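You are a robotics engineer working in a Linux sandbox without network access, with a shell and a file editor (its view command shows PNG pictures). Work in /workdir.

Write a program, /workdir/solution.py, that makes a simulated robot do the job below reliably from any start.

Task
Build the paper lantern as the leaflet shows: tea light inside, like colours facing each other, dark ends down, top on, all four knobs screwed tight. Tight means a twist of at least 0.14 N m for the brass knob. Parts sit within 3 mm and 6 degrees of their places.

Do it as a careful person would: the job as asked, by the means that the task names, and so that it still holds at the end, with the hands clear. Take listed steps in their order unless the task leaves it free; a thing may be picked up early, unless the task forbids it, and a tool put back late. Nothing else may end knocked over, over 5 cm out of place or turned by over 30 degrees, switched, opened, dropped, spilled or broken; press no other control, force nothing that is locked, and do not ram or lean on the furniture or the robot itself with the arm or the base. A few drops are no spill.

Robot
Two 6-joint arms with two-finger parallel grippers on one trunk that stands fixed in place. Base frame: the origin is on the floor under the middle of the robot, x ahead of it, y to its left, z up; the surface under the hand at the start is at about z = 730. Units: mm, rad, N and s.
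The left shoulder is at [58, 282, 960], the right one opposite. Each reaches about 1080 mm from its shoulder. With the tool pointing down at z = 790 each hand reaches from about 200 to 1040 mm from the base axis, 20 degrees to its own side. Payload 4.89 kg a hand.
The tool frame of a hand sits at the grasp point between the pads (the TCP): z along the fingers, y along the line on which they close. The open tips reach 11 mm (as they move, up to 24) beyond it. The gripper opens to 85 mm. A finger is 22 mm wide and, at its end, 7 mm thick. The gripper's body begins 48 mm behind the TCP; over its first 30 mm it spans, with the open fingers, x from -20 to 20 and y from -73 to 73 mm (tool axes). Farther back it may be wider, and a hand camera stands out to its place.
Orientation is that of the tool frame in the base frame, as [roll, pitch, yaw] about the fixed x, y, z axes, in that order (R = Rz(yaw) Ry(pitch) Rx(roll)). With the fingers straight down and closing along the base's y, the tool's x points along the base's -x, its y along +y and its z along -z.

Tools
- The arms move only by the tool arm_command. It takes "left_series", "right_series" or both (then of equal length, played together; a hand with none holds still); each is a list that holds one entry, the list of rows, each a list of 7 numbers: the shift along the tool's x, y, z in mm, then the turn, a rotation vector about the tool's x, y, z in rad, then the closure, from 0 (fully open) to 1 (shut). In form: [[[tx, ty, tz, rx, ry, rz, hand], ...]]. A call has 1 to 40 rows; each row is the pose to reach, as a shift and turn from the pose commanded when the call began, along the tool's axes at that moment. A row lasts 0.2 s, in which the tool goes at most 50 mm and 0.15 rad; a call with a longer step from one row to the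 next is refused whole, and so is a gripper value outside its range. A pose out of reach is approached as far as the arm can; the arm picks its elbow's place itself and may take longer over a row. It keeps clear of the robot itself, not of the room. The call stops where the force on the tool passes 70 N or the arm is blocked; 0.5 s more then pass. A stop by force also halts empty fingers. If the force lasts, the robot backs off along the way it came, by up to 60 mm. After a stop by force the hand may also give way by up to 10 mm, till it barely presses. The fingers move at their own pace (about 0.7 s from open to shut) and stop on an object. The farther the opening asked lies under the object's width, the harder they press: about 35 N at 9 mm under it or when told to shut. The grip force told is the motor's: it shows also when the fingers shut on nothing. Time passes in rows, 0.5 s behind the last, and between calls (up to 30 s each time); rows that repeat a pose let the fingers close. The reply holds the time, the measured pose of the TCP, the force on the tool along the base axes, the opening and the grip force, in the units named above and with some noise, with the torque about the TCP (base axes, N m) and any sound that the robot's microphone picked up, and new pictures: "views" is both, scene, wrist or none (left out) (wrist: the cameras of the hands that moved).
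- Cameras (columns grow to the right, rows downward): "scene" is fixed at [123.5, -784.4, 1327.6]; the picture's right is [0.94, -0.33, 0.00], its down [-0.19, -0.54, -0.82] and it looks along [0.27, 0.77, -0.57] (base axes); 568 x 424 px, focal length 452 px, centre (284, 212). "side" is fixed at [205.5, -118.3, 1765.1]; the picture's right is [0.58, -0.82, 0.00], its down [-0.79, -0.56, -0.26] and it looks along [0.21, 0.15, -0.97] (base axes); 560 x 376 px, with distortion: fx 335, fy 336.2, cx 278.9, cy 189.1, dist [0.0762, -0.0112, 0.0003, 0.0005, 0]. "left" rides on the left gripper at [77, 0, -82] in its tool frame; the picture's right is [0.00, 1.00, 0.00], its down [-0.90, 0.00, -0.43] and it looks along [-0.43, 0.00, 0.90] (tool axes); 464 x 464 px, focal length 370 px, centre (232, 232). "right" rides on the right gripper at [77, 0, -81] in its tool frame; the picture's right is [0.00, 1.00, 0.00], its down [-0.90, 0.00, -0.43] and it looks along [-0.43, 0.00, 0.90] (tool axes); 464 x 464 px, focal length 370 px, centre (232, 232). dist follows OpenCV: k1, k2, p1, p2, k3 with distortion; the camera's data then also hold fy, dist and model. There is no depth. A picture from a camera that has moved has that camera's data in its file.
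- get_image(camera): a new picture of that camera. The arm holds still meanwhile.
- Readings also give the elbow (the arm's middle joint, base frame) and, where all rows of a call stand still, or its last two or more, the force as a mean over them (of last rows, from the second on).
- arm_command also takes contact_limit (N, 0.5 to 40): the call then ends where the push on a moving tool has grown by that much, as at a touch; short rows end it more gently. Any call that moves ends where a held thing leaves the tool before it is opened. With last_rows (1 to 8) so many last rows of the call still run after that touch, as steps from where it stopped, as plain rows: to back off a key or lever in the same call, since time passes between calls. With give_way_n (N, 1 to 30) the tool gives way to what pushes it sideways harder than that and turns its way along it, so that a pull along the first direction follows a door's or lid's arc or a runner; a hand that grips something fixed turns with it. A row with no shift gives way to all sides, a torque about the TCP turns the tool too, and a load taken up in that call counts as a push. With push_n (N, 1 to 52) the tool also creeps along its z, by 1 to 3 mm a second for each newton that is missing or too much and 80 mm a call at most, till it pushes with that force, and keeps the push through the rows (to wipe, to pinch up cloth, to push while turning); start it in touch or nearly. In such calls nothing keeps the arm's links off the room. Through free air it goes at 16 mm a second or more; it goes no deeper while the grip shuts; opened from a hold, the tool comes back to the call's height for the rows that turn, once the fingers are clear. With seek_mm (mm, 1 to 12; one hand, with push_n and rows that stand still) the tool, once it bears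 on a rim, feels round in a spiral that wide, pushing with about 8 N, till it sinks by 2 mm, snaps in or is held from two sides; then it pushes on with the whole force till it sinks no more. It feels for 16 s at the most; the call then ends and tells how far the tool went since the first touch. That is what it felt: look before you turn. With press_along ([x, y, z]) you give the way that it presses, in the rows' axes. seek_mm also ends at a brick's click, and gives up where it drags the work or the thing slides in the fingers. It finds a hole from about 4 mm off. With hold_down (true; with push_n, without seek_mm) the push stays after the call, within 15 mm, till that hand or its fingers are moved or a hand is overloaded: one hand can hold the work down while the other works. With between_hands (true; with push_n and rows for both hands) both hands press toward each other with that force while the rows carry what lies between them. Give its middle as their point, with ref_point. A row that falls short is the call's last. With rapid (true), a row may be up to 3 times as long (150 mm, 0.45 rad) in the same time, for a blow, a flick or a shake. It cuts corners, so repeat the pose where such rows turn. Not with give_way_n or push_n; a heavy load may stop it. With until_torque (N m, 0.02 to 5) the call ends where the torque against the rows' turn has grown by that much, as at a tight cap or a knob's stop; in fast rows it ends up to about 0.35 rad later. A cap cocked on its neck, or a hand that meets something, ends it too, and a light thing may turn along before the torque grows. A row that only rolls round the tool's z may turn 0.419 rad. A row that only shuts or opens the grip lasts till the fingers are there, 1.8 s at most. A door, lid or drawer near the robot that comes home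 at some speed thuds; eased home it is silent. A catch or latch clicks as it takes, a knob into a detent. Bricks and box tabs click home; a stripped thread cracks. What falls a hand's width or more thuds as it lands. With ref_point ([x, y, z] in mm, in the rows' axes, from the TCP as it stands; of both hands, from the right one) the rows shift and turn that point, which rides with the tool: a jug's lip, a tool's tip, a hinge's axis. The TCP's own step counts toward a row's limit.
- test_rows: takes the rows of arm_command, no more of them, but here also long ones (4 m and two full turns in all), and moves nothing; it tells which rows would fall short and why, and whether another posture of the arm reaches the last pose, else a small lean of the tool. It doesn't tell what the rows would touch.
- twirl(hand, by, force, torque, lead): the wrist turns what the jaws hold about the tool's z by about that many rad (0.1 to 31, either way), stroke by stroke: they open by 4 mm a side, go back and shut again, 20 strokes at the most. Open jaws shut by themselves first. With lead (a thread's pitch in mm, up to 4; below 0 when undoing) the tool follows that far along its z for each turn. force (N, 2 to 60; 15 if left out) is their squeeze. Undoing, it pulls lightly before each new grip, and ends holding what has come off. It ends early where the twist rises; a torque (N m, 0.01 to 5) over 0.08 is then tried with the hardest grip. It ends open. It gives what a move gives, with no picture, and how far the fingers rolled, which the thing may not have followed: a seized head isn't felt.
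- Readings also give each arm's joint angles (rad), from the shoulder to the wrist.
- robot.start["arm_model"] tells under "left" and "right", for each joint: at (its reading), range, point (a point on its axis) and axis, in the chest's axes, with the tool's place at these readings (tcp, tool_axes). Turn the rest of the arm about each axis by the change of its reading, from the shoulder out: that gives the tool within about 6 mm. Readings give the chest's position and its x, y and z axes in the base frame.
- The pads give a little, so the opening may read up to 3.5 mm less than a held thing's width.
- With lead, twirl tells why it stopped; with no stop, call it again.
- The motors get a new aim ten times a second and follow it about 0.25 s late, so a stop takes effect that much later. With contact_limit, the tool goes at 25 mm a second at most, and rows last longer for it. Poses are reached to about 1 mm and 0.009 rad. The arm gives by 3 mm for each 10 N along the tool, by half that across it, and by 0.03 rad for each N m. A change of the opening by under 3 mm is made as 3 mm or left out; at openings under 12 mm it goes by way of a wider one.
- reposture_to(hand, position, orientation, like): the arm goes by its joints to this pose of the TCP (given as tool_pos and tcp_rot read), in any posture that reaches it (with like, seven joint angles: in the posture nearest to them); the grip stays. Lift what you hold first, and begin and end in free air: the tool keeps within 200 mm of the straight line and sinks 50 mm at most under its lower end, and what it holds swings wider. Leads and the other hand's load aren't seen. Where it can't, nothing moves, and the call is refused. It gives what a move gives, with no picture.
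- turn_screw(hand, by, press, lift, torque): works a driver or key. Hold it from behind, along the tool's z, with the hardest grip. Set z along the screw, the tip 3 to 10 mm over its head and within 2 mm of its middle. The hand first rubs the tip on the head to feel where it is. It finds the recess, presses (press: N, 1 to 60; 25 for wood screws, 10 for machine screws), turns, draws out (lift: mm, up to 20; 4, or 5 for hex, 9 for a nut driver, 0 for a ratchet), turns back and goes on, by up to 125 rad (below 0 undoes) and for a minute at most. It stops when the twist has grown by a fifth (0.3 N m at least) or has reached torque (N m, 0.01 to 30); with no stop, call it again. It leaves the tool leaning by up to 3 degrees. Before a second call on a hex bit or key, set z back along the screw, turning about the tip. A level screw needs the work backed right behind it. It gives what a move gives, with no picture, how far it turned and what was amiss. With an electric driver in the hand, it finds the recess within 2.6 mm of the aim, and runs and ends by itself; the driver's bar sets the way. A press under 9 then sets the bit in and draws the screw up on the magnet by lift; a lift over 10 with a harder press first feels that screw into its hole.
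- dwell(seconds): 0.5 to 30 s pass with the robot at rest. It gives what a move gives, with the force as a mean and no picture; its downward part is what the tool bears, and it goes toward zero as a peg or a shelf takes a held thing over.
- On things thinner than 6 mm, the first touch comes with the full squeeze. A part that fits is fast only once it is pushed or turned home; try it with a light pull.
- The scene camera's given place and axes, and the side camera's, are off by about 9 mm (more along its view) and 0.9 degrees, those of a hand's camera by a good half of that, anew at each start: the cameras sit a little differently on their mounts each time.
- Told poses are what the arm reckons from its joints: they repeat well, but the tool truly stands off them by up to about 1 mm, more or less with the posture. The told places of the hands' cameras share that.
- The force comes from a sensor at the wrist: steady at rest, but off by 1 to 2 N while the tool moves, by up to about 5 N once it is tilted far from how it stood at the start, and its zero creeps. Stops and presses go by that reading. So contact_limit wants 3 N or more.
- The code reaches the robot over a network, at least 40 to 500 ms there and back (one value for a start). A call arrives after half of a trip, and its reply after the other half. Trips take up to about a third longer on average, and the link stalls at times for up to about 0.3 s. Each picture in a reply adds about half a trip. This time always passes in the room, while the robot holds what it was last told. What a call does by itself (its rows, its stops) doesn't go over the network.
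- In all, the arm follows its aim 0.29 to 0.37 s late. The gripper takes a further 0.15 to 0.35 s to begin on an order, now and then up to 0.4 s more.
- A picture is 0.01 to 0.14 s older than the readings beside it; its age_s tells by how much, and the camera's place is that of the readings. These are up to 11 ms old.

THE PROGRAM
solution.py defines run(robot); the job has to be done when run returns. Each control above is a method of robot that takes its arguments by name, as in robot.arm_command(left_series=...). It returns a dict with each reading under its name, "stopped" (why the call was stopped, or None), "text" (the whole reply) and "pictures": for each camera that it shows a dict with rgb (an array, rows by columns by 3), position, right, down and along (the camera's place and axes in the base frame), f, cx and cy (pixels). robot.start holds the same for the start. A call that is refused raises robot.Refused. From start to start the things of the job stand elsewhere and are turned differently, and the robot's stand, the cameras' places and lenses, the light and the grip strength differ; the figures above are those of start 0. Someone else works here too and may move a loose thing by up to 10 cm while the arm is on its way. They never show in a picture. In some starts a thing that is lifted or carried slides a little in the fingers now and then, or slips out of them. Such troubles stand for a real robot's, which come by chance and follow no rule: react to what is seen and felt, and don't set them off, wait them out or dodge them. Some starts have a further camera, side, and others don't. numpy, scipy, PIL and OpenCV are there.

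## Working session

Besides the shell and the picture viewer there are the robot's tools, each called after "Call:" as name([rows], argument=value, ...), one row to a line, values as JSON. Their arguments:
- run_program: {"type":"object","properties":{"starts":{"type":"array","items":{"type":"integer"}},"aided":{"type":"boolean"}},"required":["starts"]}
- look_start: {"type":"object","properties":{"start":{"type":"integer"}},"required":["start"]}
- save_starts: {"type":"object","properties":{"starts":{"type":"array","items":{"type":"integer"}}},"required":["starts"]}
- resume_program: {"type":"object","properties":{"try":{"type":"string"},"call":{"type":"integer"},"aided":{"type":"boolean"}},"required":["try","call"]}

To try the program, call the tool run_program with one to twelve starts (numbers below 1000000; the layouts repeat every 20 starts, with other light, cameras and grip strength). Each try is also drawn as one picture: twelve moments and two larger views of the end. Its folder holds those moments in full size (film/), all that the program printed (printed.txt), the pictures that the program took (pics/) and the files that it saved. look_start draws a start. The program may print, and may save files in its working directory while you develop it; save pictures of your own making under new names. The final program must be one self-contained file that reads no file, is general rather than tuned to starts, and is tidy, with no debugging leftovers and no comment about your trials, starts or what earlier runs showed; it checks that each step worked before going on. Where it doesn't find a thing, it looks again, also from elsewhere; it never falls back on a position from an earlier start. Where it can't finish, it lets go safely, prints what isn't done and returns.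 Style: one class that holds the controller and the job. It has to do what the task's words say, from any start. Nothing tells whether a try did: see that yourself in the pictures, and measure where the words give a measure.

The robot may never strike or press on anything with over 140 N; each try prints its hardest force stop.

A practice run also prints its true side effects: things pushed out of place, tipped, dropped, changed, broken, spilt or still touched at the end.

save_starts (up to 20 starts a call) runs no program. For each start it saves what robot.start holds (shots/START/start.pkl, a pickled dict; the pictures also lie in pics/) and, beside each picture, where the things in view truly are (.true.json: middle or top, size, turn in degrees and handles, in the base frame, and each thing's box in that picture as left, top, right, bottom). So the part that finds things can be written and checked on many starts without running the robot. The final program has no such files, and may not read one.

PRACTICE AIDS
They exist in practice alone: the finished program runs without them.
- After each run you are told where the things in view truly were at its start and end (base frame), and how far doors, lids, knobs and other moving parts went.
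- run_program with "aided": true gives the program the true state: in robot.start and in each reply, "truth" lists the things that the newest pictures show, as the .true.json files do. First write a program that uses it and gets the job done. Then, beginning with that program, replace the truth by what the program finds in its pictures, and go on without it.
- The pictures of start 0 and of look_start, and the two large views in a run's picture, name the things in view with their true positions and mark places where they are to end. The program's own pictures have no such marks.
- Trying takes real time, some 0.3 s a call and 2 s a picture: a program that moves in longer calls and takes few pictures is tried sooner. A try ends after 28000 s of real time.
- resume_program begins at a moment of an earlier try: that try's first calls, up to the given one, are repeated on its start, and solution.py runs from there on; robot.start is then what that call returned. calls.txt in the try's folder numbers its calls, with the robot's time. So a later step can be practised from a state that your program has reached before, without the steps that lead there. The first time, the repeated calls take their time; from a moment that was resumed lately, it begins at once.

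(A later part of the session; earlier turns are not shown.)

Call:
run_program(starts=[110,111,112,113,114,115,116,117,118,119,125,128])

```text
start 110: the program ran to its end; ended at 1830 s after 559 calls; force stops 0; side effects: none; picture: runs/048_start110/film.png
truly, at the start (base frame, mm): lantern base middle [482.0, -7.0, 802.0], turned -91.0 degrees; battery tea light middle [487.0, -280.0, 756.0], turned -90.0 degrees; grooved post middle [552.0, -205.0, 793.0], turned -90.0 degrees; grooved post middle [552.0, -255.0, 793.0], turned -90.0 degrees; grooved post middle [552.0, -305.0, 793.0], turned -90.0 degrees; grooved post middle [552.0, -355.0, 793.0], turned -90.0 degrees; orange paper panel middle [419.0, 205.0, 790.0], turned -106.0 degrees; pink paper panel middle [462.0, 192.0, 790.0], turned -106.0 degrees; orange paper panel middle [506.0, 180.0, 790.0], turned -106.0 degrees; pink paper panel middle [549.0, 167.0, 790.0], turned -106.0 degrees; lantern top middle [642.0, 10.0, 753.0], turned -92.0 degrees; brass knob middle [425.0, -205.0, 749.0], turned -90.0 degrees; brass knob middle [403.0, -432.0, 741.0], turned -106.0 degrees; brass knob middle [348.0, -295.0, 741.0], turned -121.0 degrees; brass knob middle [703.0, -252.0, 741.0], turned -177.0 degrees; post holder middle [490.0, -280.0, 749.0], turned -90.0 degrees
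truly, at the end (base frame, mm): lantern base middle [482.0, -8.0, 802.0], turned -92.0 degrees; battery tea light middle [482.0, -8.0, 765.0], turned -93.0 degrees; grooved post middle [534.0, 41.0, 802.0], turned 179.0 degrees; grooved post middle [531.0, -60.0, 802.0], turned 179.0 degrees; grooved post middle [434.0, 44.0, 802.0], turned 178.0 degrees; grooved post middle [430.0, -57.0, 802.0], turned -91.0 degrees; orange paper panel middle [433.0, -6.0, 804.0], turned 88.0 degrees; pink paper panel middle [480.0, -59.0, 804.0], turned 178.0 degrees; orange paper panel middle [533.0, -10.0, 804.0], turned 89.0 degrees; pink paper panel middle [484.0, 42.0, 804.0], turned 178.0 degrees; lantern top middle [482.0, -7.0, 880.0], turned 88.0 degrees; brass knob middle [534.0, 41.0, 876.0], turned -120.0 degrees; brass knob middle [431.0, -56.0, 876.0], turned -143.0 degrees; brass knob middle [531.0, -59.0, 876.0], turned -155.0 degrees; brass knob middle [434.0, 44.0, 876.0], turned 149.0 degrees; post holder middle [490.0, -280.0, 749.0], turned -90.0 degrees
the tea light is no longer where it was; trying again
the panel isn't down on its seat; trying again
The lantern is built.

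start 111: the program ran to its end; ended at 2629 s after 1645 calls; force stops 0; side effects: none; picture: runs/048_start111/film.png
truly, at the start (base frame, mm): lantern base middle [366.0, 78.0, 802.0], turned -93.0 degrees; battery tea light middle [387.0, -180.0, 756.0], turned -90.0 degrees; grooved post middle [452.0, -105.0, 793.0], turned -90.0 degrees; grooved post middle [452.0, -155.0, 793.0], turned -90.0 degrees; grooved post middle [452.0, -205.0, 793.0], turned -90.0 degrees; grooved post middle [452.0, -255.0, 793.0], turned -90.0 degrees; orange paper panel middle [322.0, 274.0, 790.0], turned -88.0 degrees; pink paper panel middle [367.0, 276.0, 790.0], turned -88.0 degrees; orange paper panel middle [412.0, 278.0, 790.0], turned -88.0 degrees; pink paper panel middle [457.0, 280.0, 790.0], turned -88.0 degrees; lantern top middle [544.0, 105.0, 753.0], turned -84.0 degrees; brass knob middle [325.0, -105.0, 749.0], turned -90.0 degrees; brass knob middle [539.0, -254.0, 741.0], turned -56.0 degrees; brass knob middle [532.0, -182.0, 741.0], turned 153.0 degrees; brass knob middle [265.0, -236.0, 741.0], turned 34.0 degrees; lantern leaflet middle [767.0, 75.0, 863.0], turned -81.0 degrees
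truly, at the end (base frame, mm): lantern base middle [367.0, 78.0, 802.0], turned -93.0 degrees; battery tea light middle [366.0, 78.0, 765.0], turned -93.0 degrees; grooved post middle [420.0, 125.0, 802.0], turned 177.0 degrees; grooved post middle [415.0, 26.0, 802.0], turned -3.0 degrees; grooved post middle [319.0, 131.0, 802.0], turned 177.0 degrees; grooved post middle [315.0, 31.0, 802.0], turned -94.0 degrees; orange paper panel middle [418.0, 76.0, 804.0], turned -93.0 degrees; pink paper panel middle [369.0, 127.0, 804.0], turned -3.0 degrees; orange paper panel middle [318.0, 81.0, 804.0], turned -93.0 degrees; pink paper panel middle [365.0, 28.0, 804.0], turned -3.0 degrees; lantern top middle [367.0, 77.0, 880.0], turned -93.0 degrees; brass knob middle [419.0, 125.0, 876.0], turned -124.0 degrees; brass knob middle [539.0, -254.0, 741.0], turned -56.0 degrees; brass knob middle [414.0, 26.0, 876.0], turned 120.0 degrees; brass knob middle [247.0, -222.0, 741.0], turned 29.0 degrees; panel holder middle [390.0, 277.0, 748.0], turned -87.0 degrees
the knob couldn't be stood up; trying again
the knob couldn't be stood up; trying again
the knob couldn't be stood up; trying again
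the knob couldn't be stood up; trying again
the knob couldn't be stood up; trying again
the knob couldn't be stood up; trying again
the knob couldn't be stood up; trying again
the knob couldn't be stood up; trying again
the knob couldn't be stood up; trying again
the knob couldn't be stood up; trying again
the knob couldn't be stood up; trying again
the knob couldn't be stood up; giving up
Not done: knob, knob

start 112: the program ran to its end; ended at 1669 s after 506 calls; force stops 0; side effects: none; picture: runs/048_start112/film.png
truly, at the start (base frame, mm): lantern base middle [529.0, -9.0, 802.0], turned -99.0 degrees; battery tea light middle [537.0, -230.0, 756.0], turned -90.0 degrees; grooved post middle [602.0, -155.0, 793.0], turned -90.0 degrees; grooved post middle [602.0, -205.0, 793.0], turned -90.0 degrees; grooved post middle [602.0, -255.0, 793.0], turned -90.0 degrees; grooved post middle [602.0, -305.0, 793.0], turned -90.0 degrees; orange paper panel middle [479.0, 273.0, 790.0], turned -105.0 degrees; pink paper panel middle [523.0, 262.0, 790.0], turned -105.0 degrees; orange paper panel middle [566.0, 250.0, 790.0], turned -105.0 degrees; pink paper panel middle [610.0, 238.0, 790.0], turned -105.0 degrees; lantern top middle [714.0, 61.0, 753.0], turned -96.0 degrees; brass knob middle [475.0, -155.0, 749.0], turned -90.0 degrees; brass knob middle [696.0, -242.0, 741.0], turned 176.0 degrees; brass knob middle [391.0, -304.0, 741.0], turned -65.0 degrees; brass knob middle [392.0, -236.0, 741.0], turned 20.0 degrees; post holder middle [540.0, -230.0, 749.0], turned -90.0 degrees
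truly, at the end (base frame, mm): lantern base middle [528.0, -9.0, 802.0], turned -99.0 degrees; battery tea light middle [528.0, -9.0, 765.0], turned -99.0 degrees; grooved post middle [586.0, 32.0, 802.0], turned -9.0 degrees; grooved post middle [570.0, -66.0, 802.0], turned -9.0 degrees; grooved post middle [487.0, 48.0, 802.0], turned -9.0 degrees; grooved post middle [472.0, -50.0, 802.0], turned -99.0 degrees; orange paper panel middle [480.0, -1.0, 804.0], turned 81.0 degrees; pink paper panel middle [521.0, -58.0, 804.0], turned 171.0 degrees; orange paper panel middle [578.0, -16.0, 804.0], turned 81.0 degrees; pink paper panel middle [536.0, 40.0, 804.0], turned 171.0 degrees; lantern top middle [529.0, -9.0, 880.0], turned 81.0 degrees; brass knob middle [586.0, 33.0, 876.0], turned -127.0 degrees; brass knob middle [487.0, 48.0, 876.0], turned 140.0 degrees; brass knob middle [471.0, -51.0, 876.0], turned -103.0 degrees; brass knob middle [570.0, -66.0, 876.0], turned -18.0 degrees; panel holder middle [545.0, 256.0, 748.0], turned -105.0 degrees
The lantern is built.

start 113: the program ran to its end; ended at 2704 s after 1058 calls; force stops 0; side effects: none; picture: runs/048_start113/film.png
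truly, at the start (base frame, mm): lantern base middle [573.0, 49.0, 802.0], turned -97.0 degrees; battery tea light middle [587.0, -180.0, 756.0], turned -90.0 degrees; grooved post middle [652.0, -105.0, 793.0], turned -90.0 degrees; grooved post middle [652.0, -155.0, 793.0], turned -90.0 degrees; grooved post middle [652.0, -205.0, 793.0], turned -90.0 degrees; grooved post middle [652.0, -255.0, 793.0], turned -90.0 degrees; orange paper panel middle [527.0, 300.0, 790.0], turned -94.0 degrees; pink paper panel middle [572.0, 297.0, 790.0], turned -94.0 degrees; orange paper panel middle [616.0, 294.0, 790.0], turned -94.0 degrees; pink paper panel middle [661.0, 291.0, 790.0], turned -94.0 degrees; lantern top middle [756.0, 102.0, 753.0], turned -92.0 degrees; brass knob middle [525.0, -105.0, 749.0], turned -90.0 degrees; brass knob middle [442.0, -265.0, 741.0], turned 167.0 degrees; brass knob middle [456.0, -180.0, 741.0], turned -62.0 degrees; brass knob middle [562.0, -243.0, 749.0], turned -172.0 degrees; panel holder middle [594.0, 296.0, 748.0], turned -94.0 degrees
truly, at the end (base frame, mm): lantern base middle [574.0, 48.0, 802.0], turned -99.0 degrees; battery tea light middle [573.0, 48.0, 765.0], turned -110.0 degrees; grooved post middle [630.0, 90.0, 802.0], turned 171.0 degrees; grooved post middle [531.0, 105.0, 802.0], turned -8.0 degrees; grooved post middle [615.0, -9.0, 802.0], turned -9.0 degrees; grooved post middle [517.0, 6.0, 802.0], turned -100.0 degrees; orange paper panel middle [525.0, 56.0, 804.0], turned 82.0 degrees; pink paper panel middle [581.0, 97.0, 804.0], turned 172.0 degrees; orange paper panel middle [623.0, 41.0, 804.0], turned 81.0 degrees; pink paper panel middle [566.0, -2.0, 804.0], turned 172.0 degrees;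 lantern top middle [574.0, 48.0, 880.0], turned 81.0 degrees; brass knob middle [631.0, 90.0, 876.0], turned -126.0 degrees; brass knob middle [517.0, 6.0, 876.0], turned 46.0 degrees; brass knob middle [616.0, -9.0, 876.0], turned -105.0 degrees; brass knob middle [532.0, 105.0, 876.0], turned 155.0 degrees; panel holder middle [593.0, 296.0, 748.0], turned -93.0 degrees
the tea light slipped out of the fingers; trying again
the post slipped out of the fingers; trying again
the knob slipped out of the fingers; trying again
the knob is no longer where it was; trying again
the knob slipped out of the fingers; trying again
the knob slipped out of the fingers; trying again
the knob slipped out of the fingers; trying again
there is no room to put the knob down; trying again
The lantern is built.

start 114: the program ran to its end; ended at 2226 s after 766 calls; force stops 0; side effects: none; picture: runs/048_start114/film.png
truly, at the start (base frame, mm): lantern base middle [477.0, 81.0, 802.0], turned -70.0 degrees; battery tea light middle [480.0, -175.0, 756.0], turned -93.0 degrees; grooved post middle [549.0, -103.0, 793.0], turned -93.0 degrees; grooved post middle [547.0, -153.0, 793.0], turned -93.0 degrees; grooved post middle [544.0, -203.0, 793.0], turned -93.0 degrees; grooved post middle [541.0, -253.0, 793.0], turned -93.0 degrees; orange paper panel middle [422.0, 323.0, 790.0], turned -94.0 degrees; pink paper panel middle [467.0, 319.0, 790.0], turned -94.0 degrees; orange paper panel middle [512.0, 316.0, 790.0], turned -94.0 degrees; pink paper panel middle [557.0, 313.0, 790.0], turned -94.0 degrees; lantern top middle [670.0, 104.0, 753.0], turned -75.0 degrees; brass knob middle [422.0, -96.0, 749.0], turned -93.0 degrees; brass knob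 middle [653.0, -182.0, 741.0], turned -158.0 degrees; brass knob middle [622.0, -267.0, 741.0], turned 53.0 degrees; brass knob middle [422.0, -321.0, 741.0], turned -106.0 degrees; panel holder middle [490.0, 318.0, 748.0], turned -94.0 degrees
truly, at the end (base frame, mm): lantern base middle [477.0, 81.0, 802.0], turned -71.0 degrees; battery tea light middle [476.0, 81.0, 765.0], turned -74.0 degrees; grooved post middle [508.0, 145.0, 802.0], turned -160.0 degrees; grooved post middle [541.0, 51.0, 802.0], turned -161.0 degrees; grooved post middle [414.0, 112.0, 802.0], turned -160.0 degrees; grooved post middle [447.0, 18.0, 802.0], turned -71.0 degrees; orange paper panel middle [431.0, 65.0, 804.0], turned 109.0 degrees; pink paper panel middle [461.0, 129.0, 804.0], turned -160.0 degrees; orange paper panel middle [525.0, 98.0, 804.0], turned 110.0 degrees; pink paper panel middle [495.0, 34.0, 804.0], turned -160.0 degrees; lantern top middle [477.0, 82.0, 880.0], turned -71.0 degrees; brass knob middle [508.0, 145.0, 876.0], turned -108.0 degrees; brass knob middle [413.0, 112.0, 876.0], turned -66.0 degrees; brass knob middle [446.0, 18.0, 876.0], turned 42.0 degrees; brass knob middle [541.0, 51.0, 876.0], turned -120.0 degrees; panel holder middle [490.0, 318.0, 748.0], turned -94.0 degrees
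the knob slipped out of the fingers; trying again
the knob is no longer where it was; trying again
the knob is no longer where it was; trying again
The lantern is built.

start 115: the program ran to its end; ended at 1634 s after 591 calls; force stops 0; side effects: none; picture: runs/048_start115/film.png
truly, at the start (base frame, mm): lantern base middle [414.0, 61.0, 802.0], turned -96.0 degrees; battery tea light middle [437.0, -180.0, 756.0], turned -90.0 degrees; grooved post middle [502.0, -105.0, 793.0], turned -90.0 degrees; grooved post middle [502.0, -155.0, 793.0], turned -90.0 degrees; grooved post middle [502.0, -205.0, 793.0], turned -90.0 degrees; grooved post middle [502.0, -255.0, 793.0], turned -90.0 degrees; orange paper panel middle [375.0, 308.0, 790.0], turned -85.0 degrees; pink paper panel middle [420.0, 312.0, 790.0], turned -85.0 degrees; orange paper panel middle [464.0, 316.0, 790.0], turned -85.0 degrees; pink paper panel middle [509.0, 320.0, 790.0], turned -85.0 degrees; lantern top middle [590.0, 124.0, 753.0], turned -80.0 degrees; brass knob middle [375.0, -105.0, 749.0], turned -90.0 degrees; brass knob middle [281.0, -166.0, 741.0], turned 122.0 degrees; brass knob middle [379.0, -279.0, 749.0], turned -146.0 degrees; brass knob middle [278.0, -313.0, 741.0], turned 125.0 degrees; orange t-shirt middle [651.0, 653.0, 766.0], its own corners (two of the hem, then the upper outer ends) [[655.0, 574.0, 735.0], [647.0, 646.0, 735.0], [749.0, 702.0, 735.0], [574.0, 598.0, 735.0]], the middle of its top edge [674.0, 737.0, 739.0], 21% lying open
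truly, at the end (base frame, mm): lantern base middle [413.0, 60.0, 802.0], turned -96.0 degrees; battery tea light middle [413.0, 60.0, 765.0], turned -96.0 degrees; grooved post middle [469.0, 105.0, 802.0], turned 174.0 degrees; grooved post middle [458.0, 5.0, 802.0], turned 175.0 degrees; grooved post middle [369.0, 115.0, 802.0], turned -6.0 degrees; grooved post middle [359.0, 16.0, 802.0], turned -97.0 degrees; orange paper panel middle [464.0, 54.0, 804.0], turned -96.0 degrees; pink paper panel middle [420.0, 110.0, 804.0], turned -6.0 degrees; orange paper panel middle [365.0, 65.0, 804.0], turned -96.0 degrees; pink paper panel middle [408.0, 10.0, 804.0], turned -6.0 degrees; lantern top middle [414.0, 60.0, 880.0], turned -96.0 degrees; brass knob middle [468.0, 105.0, 876.0], turned -134.0 degrees; brass knob middle [458.0, 5.0, 876.0], turned 85.0 degrees; brass knob middle [369.0, 116.0, 876.0], turned -105.0 degrees; brass knob middle [358.0, 16.0, 876.0], turned 88.0 degrees; panel holder middle [441.0, 314.0, 748.0], turned -85.0 degrees
the arm was stopped on its way; trying again
The lantern is built.

start 116: the program ran to its end; ended at 1667 s after 483 calls; force stops 0; side effects: none; picture: runs/048_start116/film.png
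truly, at the start (base frame, mm): lantern base middle [362.0, 137.0, 802.0], turned -95.0 degrees; battery tea light middle [387.0, -130.0, 756.0], turned -90.0 degrees; grooved post middle [452.0, -55.0, 793.0], turned -90.0 degrees; grooved post middle [452.0, -105.0, 793.0], turned -90.0 degrees; grooved post middle [452.0, -155.0, 793.0], turned -90.0 degrees; grooved post middle [452.0, -205.0, 793.0], turned -90.0 degrees; orange paper panel middle [328.0, 328.0, 790.0], turned -73.0 degrees; pink paper panel middle [371.0, 341.0, 790.0], turned -73.0 degrees; orange paper panel middle [414.0, 354.0, 790.0], turned -73.0 degrees; pink paper panel middle [457.0, 367.0, 790.0], turned -73.0 degrees; lantern top middle [550.0, 150.0, 753.0], turned -90.0 degrees; brass knob middle [325.0, -55.0, 749.0], turned -90.0 degrees; brass knob middle [530.0, -177.0, 741.0], turned -74.0 degrees; brass knob middle [543.0, -116.0, 741.0], turned -145.0 degrees; brass knob middle [379.0, -302.0, 741.0], turned 58.0 degrees; orange t-shirt middle [601.0, 703.0, 766.0], its own corners (two of the hem, then the upper outer ends) [[605.0, 624.0, 735.0], [597.0, 696.0, 735.0], [699.0, 752.0, 735.0], [524.0, 648.0, 735.0]], the middle of its top edge [624.0, 787.0, 739.0], 21% lying open
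truly, at the end (base frame, mm): lantern base middle [362.0, 136.0, 802.0], turned -96.0 degrees; battery tea light middle [362.0, 137.0, 765.0], turned -96.0 degrees; grooved post middle [418.0, 181.0, 802.0], turned -6.0 degrees; grooved post middle [407.0, 82.0, 802.0], turned -6.0 degrees; grooved post middle [318.0, 192.0, 802.0], turned -6.0 degrees; grooved post middle [308.0, 92.0, 802.0], turned -97.0 degrees; orange paper panel middle [412.0, 131.0, 804.0], turned -97.0 degrees; pink paper panel middle [368.0, 186.0, 804.0], turned -6.0 degrees; orange paper panel middle [314.0, 142.0, 804.0], turned -96.0 degrees; pink paper panel middle [358.0, 87.0, 804.0], turned -6.0 degrees; lantern top middle [362.0, 136.0, 880.0], turned 84.0 degrees; brass knob middle [417.0, 181.0, 876.0], turned -131.0 degrees; brass knob middle [318.0, 191.0, 876.0], turned -116.0 degrees; brass knob middle [407.0, 81.0, 876.0], turned 174.0 degrees; brass knob middle [307.0, 92.0, 876.0], turned 20.0 degrees; panel holder middle [393.0, 348.0, 748.0], turned -73.0 degrees
The lantern is built.

start 117: the program ran to its end; ended at 1590 s after 500 calls; force stops 0; side effects: none; picture: runs/048_start117/film.png
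truly, at the start (base frame, mm): lantern base middle [419.0, 143.0, 802.0], turned -98.0 degrees; battery tea light middle [437.0, -130.0, 756.0], turned -90.0 degrees; grooved post middle [502.0, -55.0, 793.0], turned -90.0 degrees; grooved post middle [502.0, -105.0, 793.0], turned -90.0 degrees; grooved post middle [502.0, -155.0, 793.0], turned -90.0 degrees; grooved post middle [502.0, -205.0, 793.0], turned -90.0 degrees; orange paper panel middle [371.0, 323.0, 790.0], turned -85.0 degrees; pink paper panel middle [416.0, 327.0, 790.0], turned -85.0 degrees; orange paper panel middle [461.0, 331.0, 790.0], turned -85.0 degrees; pink paper panel middle [506.0, 335.0, 790.0], turned -85.0 degrees; lantern top middle [589.0, 161.0, 753.0], turned -92.0 degrees; brass knob middle [375.0, -55.0, 749.0], turned -90.0 degrees; brass knob middle [297.0, -227.0, 741.0], turned -57.0 degrees; brass knob middle [579.0, -193.0, 741.0], turned -68.0 degrees; brass knob middle [351.0, -269.0, 741.0], turned 25.0 degrees; post holder middle [440.0, -130.0, 749.0], turned -90.0 degrees
truly, at the end (base frame, mm): lantern base middle [419.0, 142.0, 802.0], turned -99.0 degrees; battery tea light middle [418.0, 142.0, 765.0], turned -98.0 degrees; grooved post middle [476.0, 184.0, 802.0], turned 171.0 degrees; grooved post middle [461.0, 86.0, 802.0], turned 171.0 degrees; grooved post middle [377.0, 199.0, 802.0], turned 171.0 degrees; grooved post middle [361.0, 100.0, 802.0], turned -99.0 degrees; orange paper panel middle [468.0, 134.0, 804.0], turned -99.0 degrees; pink paper panel middle [427.0, 192.0, 804.0], turned -9.0 degrees; orange paper panel middle [369.0, 150.0, 804.0], turned -99.0 degrees; pink paper panel middle [412.0, 93.0, 804.0], turned -8.0 degrees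; lantern top middle [419.0, 142.0, 880.0], turned 81.0 degrees; brass knob middle [476.0, 184.0, 876.0], turned -119.0 degrees; brass knob middle [377.0, 199.0, 876.0], turned -105.0 degrees; brass knob middle [460.0, 85.0, 876.0], turned -117.0 degrees; brass knob middle [362.0, 101.0, 876.0], turned -80.0 degrees; panel holder middle [438.0, 329.0, 748.0], turned -84.0 degrees
The lantern is built.

start 118: the program ran to its end; ended at 1584 s after 482 calls; force stops 0; side effects: none; picture: runs/048_start118/film.png
truly, at the start (base frame, mm): lantern base middle [423.0, -9.0, 802.0], turned -91.0 degrees; battery tea light middle [437.0, -280.0, 756.0], turned -90.0 degrees; grooved post middle [502.0, -205.0, 793.0], turned -90.0 degrees; grooved post middle [502.0, -255.0, 793.0], turned -90.0 degrees; grooved post middle [502.0, -305.0, 793.0], turned -90.0 degrees; grooved post middle [502.0, -355.0, 793.0], turned -90.0 degrees; orange paper panel middle [368.0, 213.0, 790.0], turned -88.0 degrees; pink paper panel middle [413.0, 215.0, 790.0], turned -88.0 degrees; orange paper panel middle [458.0, 216.0, 790.0], turned -88.0 degrees; pink paper panel middle [503.0, 218.0, 790.0], turned -88.0 degrees; lantern top middle [616.0, 9.0, 753.0], turned -86.0 degrees; brass knob middle [375.0, -205.0, 749.0], turned -90.0 degrees; brass knob middle [603.0, -307.0, 741.0], turned 47.0 degrees; brass knob middle [295.0, -264.0, 741.0], turned 145.0 degrees; brass knob middle [575.0, -452.0, 741.0], turned 104.0 degrees; post holder middle [440.0, -280.0, 749.0], turned -90.0 degrees
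truly, at the end (base frame, mm): lantern base middle [422.0, -9.0, 802.0], turned -91.0 degrees; battery tea light middle [421.0, -9.0, 765.0], turned -91.0 degrees; grooved post middle [474.0, 40.0, 802.0], turned -2.0 degrees; grooved post middle [471.0, -60.0, 802.0], turned -2.0 degrees; grooved post middle [373.0, 43.0, 802.0], turned -1.0 degrees; grooved post middle [370.0, -57.0, 802.0], turned -92.0 degrees; orange paper panel middle [372.0, -7.0, 804.0], turned -92.0 degrees; pink paper panel middle [424.0, 42.0, 804.0], turned -1.0 degrees; orange paper panel middle [472.0, -10.0, 804.0], turned -91.0 degrees; pink paper panel middle [422.0, -59.0, 804.0], turned -2.0 degrees; lantern top middle [422.0, -9.0, 880.0], turned -92.0 degrees; brass knob middle [473.0, 40.0, 876.0], turned -123.0 degrees; brass knob middle [373.0, 42.0, 876.0], turned 20.0 degrees; brass knob middle [471.0, -60.0, 876.0], turned 114.0 degrees; brass knob middle [371.0, -58.0, 876.0], turned 68.0 degrees; orange t-shirt middle [651.0, 553.0, 766.0], its own corners (two of the hem, then the upper outer ends) [[655.0, 474.0, 735.0], [647.0, 546.0, 735.0], [749.0, 602.0, 735.0], [574.0, 498.0, 735.0]], the middle of its top edge [674.0, 637.0, 739.0], 21% lying open
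The lantern is built.

start 119: the program ran to its end; ended at 1555 s after 478 calls; force stops 0; side effects: none; picture: runs/048_start119/film.png
truly, at the start (base frame, mm): lantern base middle [474.0, 63.0, 802.0], turned -70.0 degrees; battery tea light middle [487.0, -180.0, 756.0], turned -90.0 degrees; grooved post middle [552.0, -105.0, 793.0], turned -90.0 degrees; grooved post middle [552.0, -155.0, 793.0], turned -90.0 degrees; grooved post middle [552.0, -205.0, 793.0], turned -90.0 degrees; grooved post middle [552.0, -255.0, 793.0], turned -90.0 degrees; orange paper panel middle [421.0, 295.0, 790.0], turned -96.0 degrees; pink paper panel middle [466.0, 290.0, 790.0], turned -96.0 degrees; orange paper panel middle [510.0, 285.0, 790.0], turned -96.0 degrees; pink paper panel middle [555.0, 280.0, 790.0], turned -96.0 degrees; lantern top middle [661.0, 102.0, 753.0], turned -90.0 degrees; brass knob middle [425.0, -105.0, 749.0], turned -90.0 degrees; brass knob middle [628.0, -320.0, 741.0], turned 93.0 degrees; brass knob middle [347.0, -210.0, 741.0], turned 107.0 degrees; brass knob middle [494.0, -353.0, 741.0], turned -142.0 degrees; panel holder middle [488.0, 287.0, 748.0], turned -96.0 degrees
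truly, at the end (base frame, mm): lantern base middle [474.0, 63.0, 802.0], turned -71.0 degrees; battery tea light middle [474.0, 63.0, 765.0], turned -71.0 degrees; grooved post middle [505.0, 127.0, 802.0], turned -161.0 degrees; grooved post middle [538.0, 33.0, 802.0], turned 20.0 degrees; grooved post middle [411.0, 95.0, 802.0], turned 19.0 degrees; grooved post middle [444.0, 0.0, 802.0], turned -71.0 degrees; orange paper panel middle [428.0, 48.0, 804.0], turned 109.0 degrees; pink paper panel middle [458.0, 111.0, 804.0], turned -162.0 degrees; orange paper panel middle [521.0, 80.0, 804.0], turned 109.0 degrees; pink paper panel middle [491.0, 16.0, 804.0], turned -161.0 degrees; lantern top middle [475.0, 63.0, 880.0], turned -71.0 degrees; brass knob middle [505.0, 127.0, 876.0], turned -102.0 degrees; brass knob middle [411.0, 94.0, 876.0], turned 82.0 degrees; brass knob middle [538.0, 32.0, 876.0], turned 94.0 degrees; brass knob middle [444.0, -1.0, 876.0], turned -157.0 degrees; panel holder middle [488.0, 287.0, 748.0], turned -96.0 degrees
The lantern is built.

start 125: the program ran to its end; ended at 1761 s after 542 calls; force stops 0; side effects: none; picture: runs/048_start125/film.png
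truly, at the start (base frame, mm): lantern base middle [519.0, -44.0, 802.0], turned -66.0 degrees; battery tea light middle [537.0, -280.0, 756.0], turned -90.0 degrees; grooved post middle [602.0, -205.0, 793.0], turned -90.0 degrees; grooved post middle [602.0, -255.0, 793.0], turned -90.0 degrees; grooved post middle [602.0, -305.0, 793.0], turned -90.0 degrees; grooved post middle [602.0, -355.0, 793.0], turned -90.0 degrees; orange paper panel middle [465.0, 178.0, 790.0], turned -89.0 degrees; pink paper panel middle [510.0, 179.0, 790.0], turned -89.0 degrees; orange paper panel middle [555.0, 180.0, 790.0], turned -89.0 degrees; pink paper panel middle [600.0, 181.0, 790.0], turned -89.0 degrees; lantern top middle [700.0, 1.0, 753.0], turned -90.0 degrees; brass knob middle [475.0, -205.0, 749.0], turned -90.0 degrees; brass knob middle [677.0, -316.0, 741.0], turned 102.0 degrees; brass knob middle [435.0, -430.0, 741.0], turned 84.0 degrees; brass knob middle [387.0, -383.0, 740.0], turned -79.0 degrees; post holder middle [540.0, -280.0, 749.0], turned -90.0 degrees
truly, at the end (base frame, mm): lantern base middle [518.0, -44.0, 802.0], turned -66.0 degrees; battery tea light middle [518.0, -44.0, 765.0], turned -66.0 degrees; grooved post middle [543.0, 23.0, 802.0], turned 25.0 degrees; grooved post middle [584.0, -68.0, 802.0], turned -156.0 degrees; grooved post middle [451.0, -19.0, 802.0], turned 24.0 degrees; grooved post middle [493.0, -110.0, 802.0], turned -67.0 degrees; orange paper panel middle [472.0, -64.0, 804.0], turned -65.0 degrees; pink paper panel middle [498.0, 2.0, 804.0], turned 24.0 degrees; orange paper panel middle [564.0, -22.0, 804.0], turned -66.0 degrees; pink paper panel middle [539.0, -90.0, 804.0], turned 25.0 degrees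; lantern top middle [518.0, -43.0, 880.0], turned 114.0 degrees; brass knob middle [543.0, 22.0, 876.0], turned -91.0 degrees; brass knob middle [584.0, -69.0, 876.0], turned 102.0 degrees; brass knob middle [493.0, -110.0, 876.0], turned 77.0 degrees; brass knob middle [452.0, -19.0, 876.0], turned 137.0 degrees; post holder middle [540.0, -280.0, 749.0], turned -90.0 degrees
The lantern is built.

start 128: the program ran to its end; ended at 1664 s after 604 calls; force stops 0; side effects: none; picture: runs/048_start128/film.png
truly, at the start (base frame, mm): lantern base middle [433.0, 32.0, 802.0], turned -99.0 degrees; battery tea light middle [437.0, -230.0, 756.0], turned -90.0 degrees; grooved post middle [502.0, -155.0, 793.0], turned -90.0 degrees; grooved post middle [502.0, -205.0, 793.0], turned -90.0 degrees; grooved post middle [502.0, -255.0, 793.0], turned -90.0 degrees; grooved post middle [502.0, -305.0, 793.0], turned -90.0 degrees; orange paper panel middle [366.0, 256.0, 790.0], turned -99.0 degrees; pink paper panel middle [410.0, 249.0, 790.0], turned -99.0 degrees; orange paper panel middle [455.0, 242.0, 790.0], turned -99.0 degrees; pink paper panel middle [499.0, 235.0, 790.0], turned -99.0 degrees; lantern top middle [600.0, 50.0, 753.0], turned -90.0 degrees; brass knob middle [375.0, -155.0, 749.0], turned -90.0 degrees; brass knob middle [582.0, -260.0, 741.0], turned -118.0 degrees; brass knob middle [298.0, -242.0, 741.0], turned -119.0 degrees; brass knob middle [280.0, -344.0, 741.0], turned 98.0 degrees; panel holder middle [432.0, 246.0, 748.0], turned -99.0 degrees
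truly, at the end (base frame, mm): lantern base middle [433.0, 33.0, 802.0], turned -99.0 degrees; battery tea light middle [432.0, 33.0, 765.0], turned -99.0 degrees; grooved post middle [490.0, 74.0, 802.0], turned 171.0 degrees; grooved post middle [475.0, -25.0, 802.0], turned 172.0 degrees; grooved post middle [392.0, 90.0, 802.0], turned 171.0 degrees; grooved post middle [376.0, -9.0, 802.0], turned -99.0 degrees; orange paper panel middle [384.0, 40.0, 804.0], turned 81.0 degrees; pink paper panel middle [426.0, -17.0, 804.0], turned 171.0 degrees; orange paper panel middle [482.0, 24.0, 804.0], turned 81.0 degrees; pink paper panel middle [442.0, 81.0, 804.0], turned 171.0 degrees; lantern top middle [433.0, 32.0, 880.0], turned 81.0 degrees; brass knob middle [490.0, 75.0, 876.0], turned -130.0 degrees; brass knob middle [391.0, 90.0, 876.0], turned -160.0 degrees; brass knob middle [475.0, -24.0, 876.0], turned -160.0 degrees; brass knob middle [376.0, -9.0, 876.0], turned 25.0 degrees; orange t-shirt middle [651.0, 603.0, 766.0], its own corners (two of the hem, then the upper outer ends) [[655.0, 524.0, 735.0], [647.0, 596.0, 735.0], [749.0, 652.0, 735.0], [574.0, 548.0, 735.0]], the middle of its top edge [674.0, 687.0, 739.0], 21% lying open
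the arm was stopped on its way; trying again
The lantern is built.
```

```bash
cd /workdir && python pl.py 048_start111 380 700 | head -70; awk '{print $4}' runs/048_start111/calls.txt | sort | uniq -c; head -5 runs/048_start111/calls.txt
```

```text
382 r 869.4 [ 325. -105.  809.] z [ 0.  0. -1.] yaw 0.00 at [ 319. -105.] d 165
389 r 1053.9 [444. 123. 935.] z [ 0.  0. -1.] yaw -0.05 at [499. 121.] d 305
403 r 1069.1 [428. 125. 943.] z [ 0. -0. -1.] yaw -0.05 at [487. 121.] d 314
406 r 1074.0 [422. 134. 943.] z [ 0. -0. -1.] yaw 1.25 at [440. 189.] d 314
409 r 1074.3 [ 566. -182.  946.] z [-0.43 -0.   -0.9 ] yaw 0.00 at [ 531. -182.] d 312
412 r 1074.5 [ 544. -182.  792.] z [-0. -0. -1.] yaw 0.00 at [ 530. -182.] d 147
415 r 1074.7 [ 526. -192.  793.] z [-0. -0. -1.] yaw -2.10 at [ 532. -181.] d 148
421 r 1080.2 [ 529. -184.  793.] z [ 0.22  0.19 -0.96] yaw 0.70 at [ 530. -183.] d 146
425 r 1084.8 [ 533. -182.  802.] z [-0.  0. -1.] yaw 0.00 at [ 523. -182.] d 157
432 r 1101.5 [439.  24. 935.] z [-0.  0. -1.] yaw -0.05 at [493.  22.] d 305
446 r 1114.2 [424.  24. 942.] z [-0.  0. -1.] yaw -0.05 at [481.  22.] d 313
449 r 1118.3 [417.  35. 942.] z [-0. -0. -1.] yaw 1.25 at [435.  90.] d 313
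452 r 1124.2 [ 298. -236.  946.] z [-0.43  0.   -0.9 ] yaw -0.00 at [ 264. -236.] d 312
455 r 1138.4 [ 276. -236.  792.] z [-0.  0. -1.] yaw -0.00 at [ 262. -236.] d 147
459 r 1143.4 [ 258. -226.  792.] z [-0.  0. -1.] yaw 2.10 at [ 265. -237.] d 147
470 r 1148.4 [ 300. -206.  767.] z [-0.55 -0.46 -0.7 ] yaw 0.70 at [ 264. -236.] d 147
477 r 1153.2 [ 281. -236.  799.] z [-0.26 -0.   -0.97] yaw 0.01 at [ 257. -236.] d 159
491 r 1177.8 [ 161. -223. 1009.] z [-0. -0. -1.] yaw -0.00 at [ 250. -224.] d 387
494 r 1182.7 [ 290. -147. 1010.] z [ 0. -0. -1.] yaw -2.09 at [ 245. -226.] d 388
504 r 1187.4 [ 125. -120.  972.] z [ 0.22 -0.19 -0.96] yaw -0.70 at [ 251. -227.] d 389
507 r 1193.2 [ 367. -426. 1056.] z [-0.15  0.25 -0.96] yaw 2.10 at [ 245. -218.] d 502
510 r 1206.6 [ 259. -222.  792.] z [-0. -0. -1.] yaw 0.00 at [ 246. -222.] d 147
514 r 1211.6 [ 240. -212.  793.] z [ 0. -0. -1.] yaw 2.10 at [ 247. -223.] d 148
525 r 1216.5 [ 283. -192.  767.] z [-0.55 -0.46 -0.7 ] yaw 0.70 at [ 247. -222.] d 147
532 r 1221.2 [ 263. -222.  800.] z [-0.26  0.   -0.97] yaw -0.00 at [ 239. -222.] d 160
546 r 1245.6 [ 161. -223. 1009.] z [-0.  0. -1.] yaw 0.00 at [ 250. -222.] d 387
549 r 1250.5 [ 291. -148. 1009.] z [-0.   -0.01 -1.  ] yaw -2.10 at [ 245. -227.] d 388
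558 r 1255.0 [ 124. -120.  972.] z [ 0.23 -0.19 -0.95] yaw -0.70 at [ 252. -228.] d 389
562 r 1261.4 [ 367. -427. 1056.] z [-0.15  0.26 -0.95] yaw 2.10 at [ 244. -215.] d 504
565 r 1274.9 [ 259. -223.  792.] z [ 0. -0. -1.] yaw 0.00 at [ 246. -223.] d 147
569 r 1279.8 [ 240. -212.  792.] z [-0. -0. -1.] yaw 2.10 at [ 247. -224.] d 147
581 r 1286.5 [ 283. -193.  767.] z [-0.55 -0.47 -0.7 ] yaw 0.70 at [ 248. -223.] d 147
589 r 1291.3 [ 263. -223.  799.] z [-0.26  0.   -0.97] yaw 0.00 at [ 239. -223.] d 159
602 r 1315.5 [ 161. -221. 1009.] z [-0.01 -0.   -1.  ] yaw -0.01 at [ 250. -222.] d 387
605 r 1320.4 [ 291. -147. 1009.] z [-0.01 -0.01 -1.  ] yaw -2.10 at [ 244. -226.] d 388
614 r 1325.0 [ 125. -119.  972.] z [ 0.23 -0.19 -0.96] yaw -0.70 at [ 252. -226.] d 389
618 r 1340.0 [ 367. -425. 1057.] z [-0.15  0.25 -0.96] yaw 2.10 at [ 244. -217.] d 503
621 r 1345.9 [ 259. -221.  793.] z [-0. -0. -1.] yaw 0.00 at [ 245. -221.] d 148
625 r 1350.9 [ 241. -210.  792.] z [-0.01 -0.   -1.  ] yaw 2.10 at [ 247. -222.] d 147
637 r 1357.0 [ 283. -191.  768.] z [-0.55 -0.46 -0.7 ] yaw 0.70 at [ 247. -221.] d 148
645 r 1364.8 [ 263. -222.  799.] z [-0.26  0.   -0.97] yaw 0.00 at [ 239. -222.] d 160
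658 r 1390.1 [ 162. -221. 1009.] z [-0. -0. -1.] yaw -0.00 at [ 250. -222.] d 387
661 r 1390.4 [ 291. -146. 1009.] z [-0.   -0.01 -1.  ] yaw -2.10 at [ 245. -225.] d 388
670 r 1394.9 [ 125. -119.  972.] z [ 0.23 -0.19 -0.95] yaw -0.70 at [ 253. -227.] d 390
674 r 1415.2 [ 368. -425. 1056.] z [-0.15  0.25 -0.96] yaw 2.10 at [ 246. -217.] d 502
677 r 1415.4 [ 260. -222.  792.] z [-0. -0. -1.] yaw 0.00 at [ 246. -222.] d 147
682 r 1420.5 [ 241. -211.  792.] z [-0. -0. -1.] yaw 2.10 at [ 248. -222.] d 147
693 r 1426.5 [ 284. -192.  768.] z [-0.55 -0.46 -0.7 ] yaw 0.70 at [ 248. -222.] d 148
    611 arm_command
    266 get_image
    760 test_rows
      8 twirl
1 3.7 s arm_command
2 3.8 s test_rows
3 6.9 s arm_command
4 7.0 s get_image
5 9.2 s test_rows
```

View /workdir/runs/048_start111/film.png

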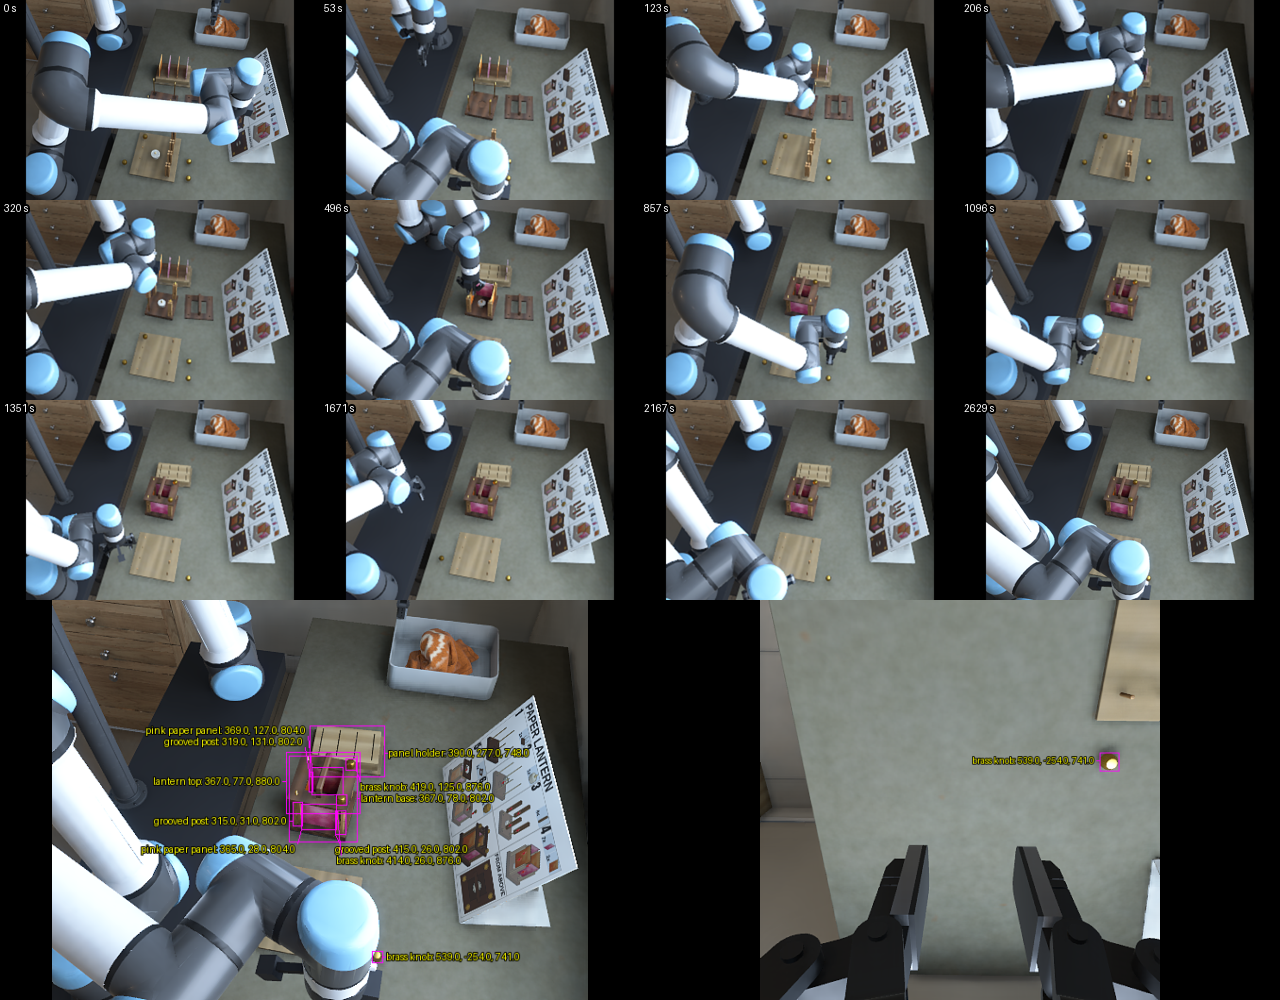

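```bash
cd /workdir && OMP_NUM_THREADS=1 python q1.py 048_start111 452 660 4; sed -n 452,495p runs/048_start111/calls.txt | awk '{printf "%s:%s:%s ", $1,$2,substr($4,1,4)}'
```

```text
[365.887  77.937 728.563] [0.97 0.97 0.97 0.95 0.97 0.98] [-4.497  0.138  2.773] [ 0.006 -0.002 -0.013]
455 1138.4 [ 264.5 -236.2  738.8] tilt 0 az 0 grasp z [-0.26 -0.   -0.97] yaw 0.01 axis.toolz -0.97 axis.tooly 0.0 0.67
510 1206.6 [ 247.  -222.4  739. ] tilt 0 az 0 grasp z [-0.26  0.   -0.97] yaw -0.00 axis.toolz -0.97 axis.tooly 0.0 0.69
565 1274.9 [ 247.1 -222.6  739.3] tilt 0 az 0 grasp z [-0.26  0.   -0.97] yaw 0.00 axis.toolz -0.97 axis.tooly 0.0 0.74
621 1345.9 [ 246.8 -221.5  738.9] tilt 0 az 0 grasp z [-0.26  0.   -0.97] yaw 0.00 axis.toolz -0.97 axis.tooly 0.0 0.73
452:1124.2:arm_ 453:1124.3:get_ 454:1132.7:test 455:1138.4:arm_ 456:1138.5:get_ 457:1138.6:test 458:1138.7:test 459:1143.4:arm_ 460:1143.5:get_ 461:1143.6:test 462:1143.7:test 463:1143.7:test 464:1143.9:test 465:1144.0:test 466:1144.0:test 467:1144.1:test 468:1144.2:test 469:1144.3:test 470:1148.4:arm_ 471:1148.5:get_ 472:1149.5:test 473:1149.6:test 474:1149.7:test 475:1149.8:test 476:1149.8:test 477:1153.2:arm_ 478:1153.2:get_ 479:1154.3:arm_ 480:1157.2:arm_ 481:1158.2:arm_ 482:1160.1:arm_ 483:1162.4:arm_ 484:1163.0:test 485:1165.1:arm_ 486:1170.6:arm_ 487:1172.3:arm_ 488:1174.5:arm_ 489:1174.6:test 490:1177.7:arm_ 491:1177.8:get_ 492:1177.9:test 493:1182.6:arm_ 494:1182.7:get_ 495:1182.8:test 
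```

View /workdir/v/a.png

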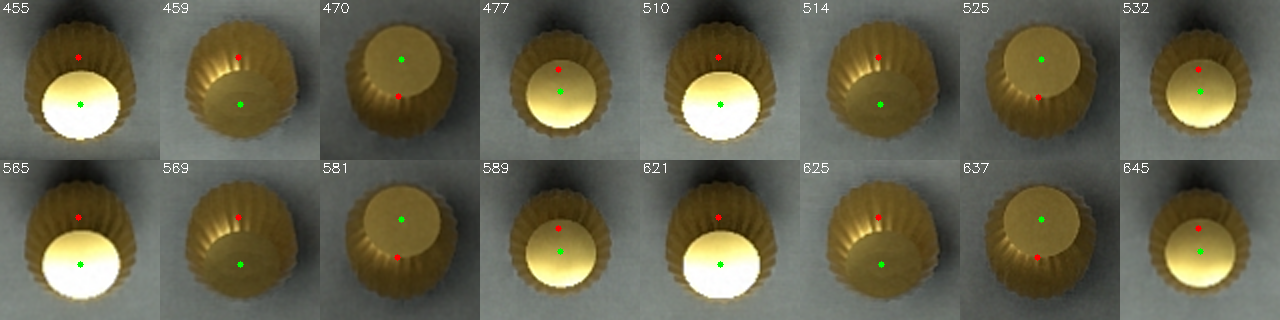

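```bash
cd /workdir && cat runs/048_start115/printed.txt | head; python pl.py 048_start115 400 600 | cut -c1-110; python pl.py 048_start128 440 610 | cut -c1-110
```

```text
the arm was stopped on its way; trying again
The lantern is built.
408 r 1065.1 [480. 103. 943.] z [-0. -0. -1.] yaw -0.11 at [537.  96.] d 314
411 r 1068.2 [473. 114. 942.] z [ 0. -0. -1.] yaw 1.19 at [496. 168.] d 314
414 r 1073.0 [ 314. -167.  945.] z [-0.43  0.   -0.9 ] yaw -0.00 at [ 279. -167.] d 311
417 r 1073.2 [ 293. -167.  792.] z [-0. -0. -1.] yaw -0.00 at [ 279. -167.] d 147
420 r 1073.4 [ 274. -178.  792.] z [ 0. -0. -1.] yaw -2.10 at [ 281. -166.] d 147
429 r 1087.7 [ 277. -164.  794.] z [ 0.23 -0.19 -0.95] yaw -0.70 at [ 279. -166.] d 147
432 r 1094.1 [ 281. -166.  802.] z [-0.  0. -1.] yaw -0.00 at [ 271. -166.] d 158
440 r 1278.3 [483.   3. 935.] z [-0. -0. -1.] yaw -0.11 at [538.  -4.] d 305
454 r 1290.4 [470.   5. 943.] z [-0. -0. -1.] yaw -0.10 at [527.  -1.] d 314
457 r 1290.6 [463.  16. 943.] z [-0. -0. -1.] yaw 1.20 at [484.  69.] d 314
460 r 1290.8 [ 414. -275.  946.] z [-0.43  0.   -0.9 ] yaw 0.00 at [ 379. -275.] d 311
463 r 1295.4 [ 392. -280.  800.] z [ 0. -0. -1.] yaw 0.00 at [ 382. -280.] d 156
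466 r 1299.5 [ 373. -291.  800.] z [ 0. -0. -1.] yaw -2.10 at [ 378. -282.] d 155
475 r 1307.9 [ 376. -277.  802.] z [ 0.22 -0.19 -0.96] yaw -0.70 at [ 383. -283.] d 158
478 r 1308.1 [ 379. -280.  810.] z [ 0. -0. -1.] yaw -1.31 at [ 377. -275.] d 167
485 r 1313.0 [396. 112. 935.] z [-0.  0. -1.] yaw -0.11 at [450. 107.] d 306
500 r 1323.8 [380. 114. 943.] z [-0. -0. -1.] yaw -0.11 at [438. 108.] d 314
503 r 1324.0 [374. 125. 943.] z [ 0. -0. -1.] yaw 1.19 at [395. 178.] d 313
506 r 1330.4 [ 312. -313.  946.] z [-0.43  0.   -0.9 ] yaw 0.00 at [ 278. -313.] d 312
519 r 1353.4 [ 277. -310.  794.] z [ 0.05 -0.29 -0.95] yaw -1.40 at [ 278. -312.] d 146
523 r 1358.3 [ 312. -313.  781.] z [-0.44 -0.   -0.9 ] yaw 0.00 at [ 277. -313.] d 147
528 r 1358.7 [ 312. -314.  946.] z [-0.43 -0.   -0.9 ] yaw 0.00 at [ 277. -314.] d 311
541 r 1387.7 [ 277. -311.  794.] z [ 0.05 -0.29 -0.96] yaw -1.40 at [ 277. -313.] d 147
548 r 1388.2 [ 304. -291.  781.] z [-0.34 -0.28 -0.9 ] yaw 0.70 at [ 277. -314.] d 147
554 r 1392.2 [ 295. -343.  827.] z [-0.15  0.26 -0.96] yaw 2.10 at [ 279. -315.] d 192
561 r 1405.0 [ 294. -313.  799.] z [-0.26  0.   -0.97] yaw 0.00 at [ 270. -313.] d 159
575 r 1599.9 [ 208. -270. 1009.] z [-0.  0. -1.] yaw 0.00 at [ 297. -269.] d 387
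578 r 1603.9 [ 338. -196. 1010.] z [-0.  0. -1.] yaw -2.09 at [ 293. -273.] d 388
587 r 1622.0 [ 172. -167.  972.] z [ 0.23 -0.19 -0.96] yaw -0.70 at [ 300. -274.] d 389
591 r 1633.5 [ 414. -475. 1056.] z [-0.15  0.25 -0.96] yaw 2.10 at [ 292. -265.] d 502
594 r 0 [ 307. -270.  792.] z [ 0. -0. -1.] yaw 0.00 at [ 293. -270.] d 147
597 r 0 [ 288. -281.  792.] z [ 0. -0. -1.] yaw -2.10 at [ 295. -269.] d 147
446 r 1321.6 [486. -26. 944.] z [-0. -0. -1.] yaw -0.15 at [544. -35.] d 315
449 r 1321.9 [480. -15. 944.] z [-0. -0. -1.] yaw 1.15 at [503.  39.] d 315
452 r 1322.1 [ 615. -261.  947.] z [-0.43  0.   -0.9 ] yaw 0.00 at [ 581. -261.] d 313
455 r 1324.8 [ 594. -261.  794.] z [-0. -0. -1.] yaw 0.00 at [ 581. -261.] d 149
458 r 1331.6 [ 575. -272.  794.] z [-0. -0. -1.] yaw -2.10 at [ 582. -260.] d 149
464 r 1332.1 [ 579. -259.  795.] z [ 0.23 -0.19 -0.95] yaw -0.70 at [ 582. -261.] d 149
467 r 1332.3 [ 582. -260.  802.] z [-0. -0. -1.] yaw -0.00 at [ 573. -260.] d 158
475 r 1335.3 [416.  85. 937.] z [ 0.  0. -1.] yaw -0.16 at [470.  77.] d 307
488 r 1340.8 [402.  88. 944.] z [ 0. -0. -1.] yaw -0.16 at [460.  77.] d 316
491 r 1343.7 [396.  98. 944.] z [ 0.  0. -1.] yaw 1.14 at [421. 151.] d 315
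494 r 1344.8 [ 313. -344.  947.] z [-0.43 -0.   -0.9 ] yaw 0.00 at [ 278. -345.] d 313
509 r 1345.9 [ 312. -345.  783.] z [-0.44  0.   -0.9 ] yaw -0.01 at [ 278. -344.] d 149
514 r 1346.3 [ 313. -344.  947.] z [-0.43 -0.   -0.9 ] yaw 0.00 at [ 279. -344.] d 313
529 r 1361.3 [ 313. -345.  783.] z [-0.44 -0.   -0.9 ] yaw 0.00 at [ 279. -345.] d 149
532 r 1361.5 [ 281. -342.  795.] z [-0.15 -0.26 -0.95] yaw -2.10 at [ 279. -345.] d 149
547 r 1383.4 [ 274. -310.  828.] z [ 0.05 -0.29 -0.95] yaw -1.40 at [ 280. -344.] d 194
574 r 1428.2 [ 312. -345.  796.] z [-0.5  -0.   -0.87] yaw -0.00 at [ 273. -345.] d 165
597 r 1649.4 [ 227.  -87. 1010.] z [-0.  0. -1.] yaw -0.00 at [317. -87.] d 388
600 r 1652.5 [ 357.  -13. 1010.] z [-0.   -0.01 -1.  ] yaw -2.10 at [311. -93.] d 389
609 r 0 [191.  16. 973.] z [ 0.23 -0.19 -0.96] yaw -0.70 at [319. -93.] d 391
```

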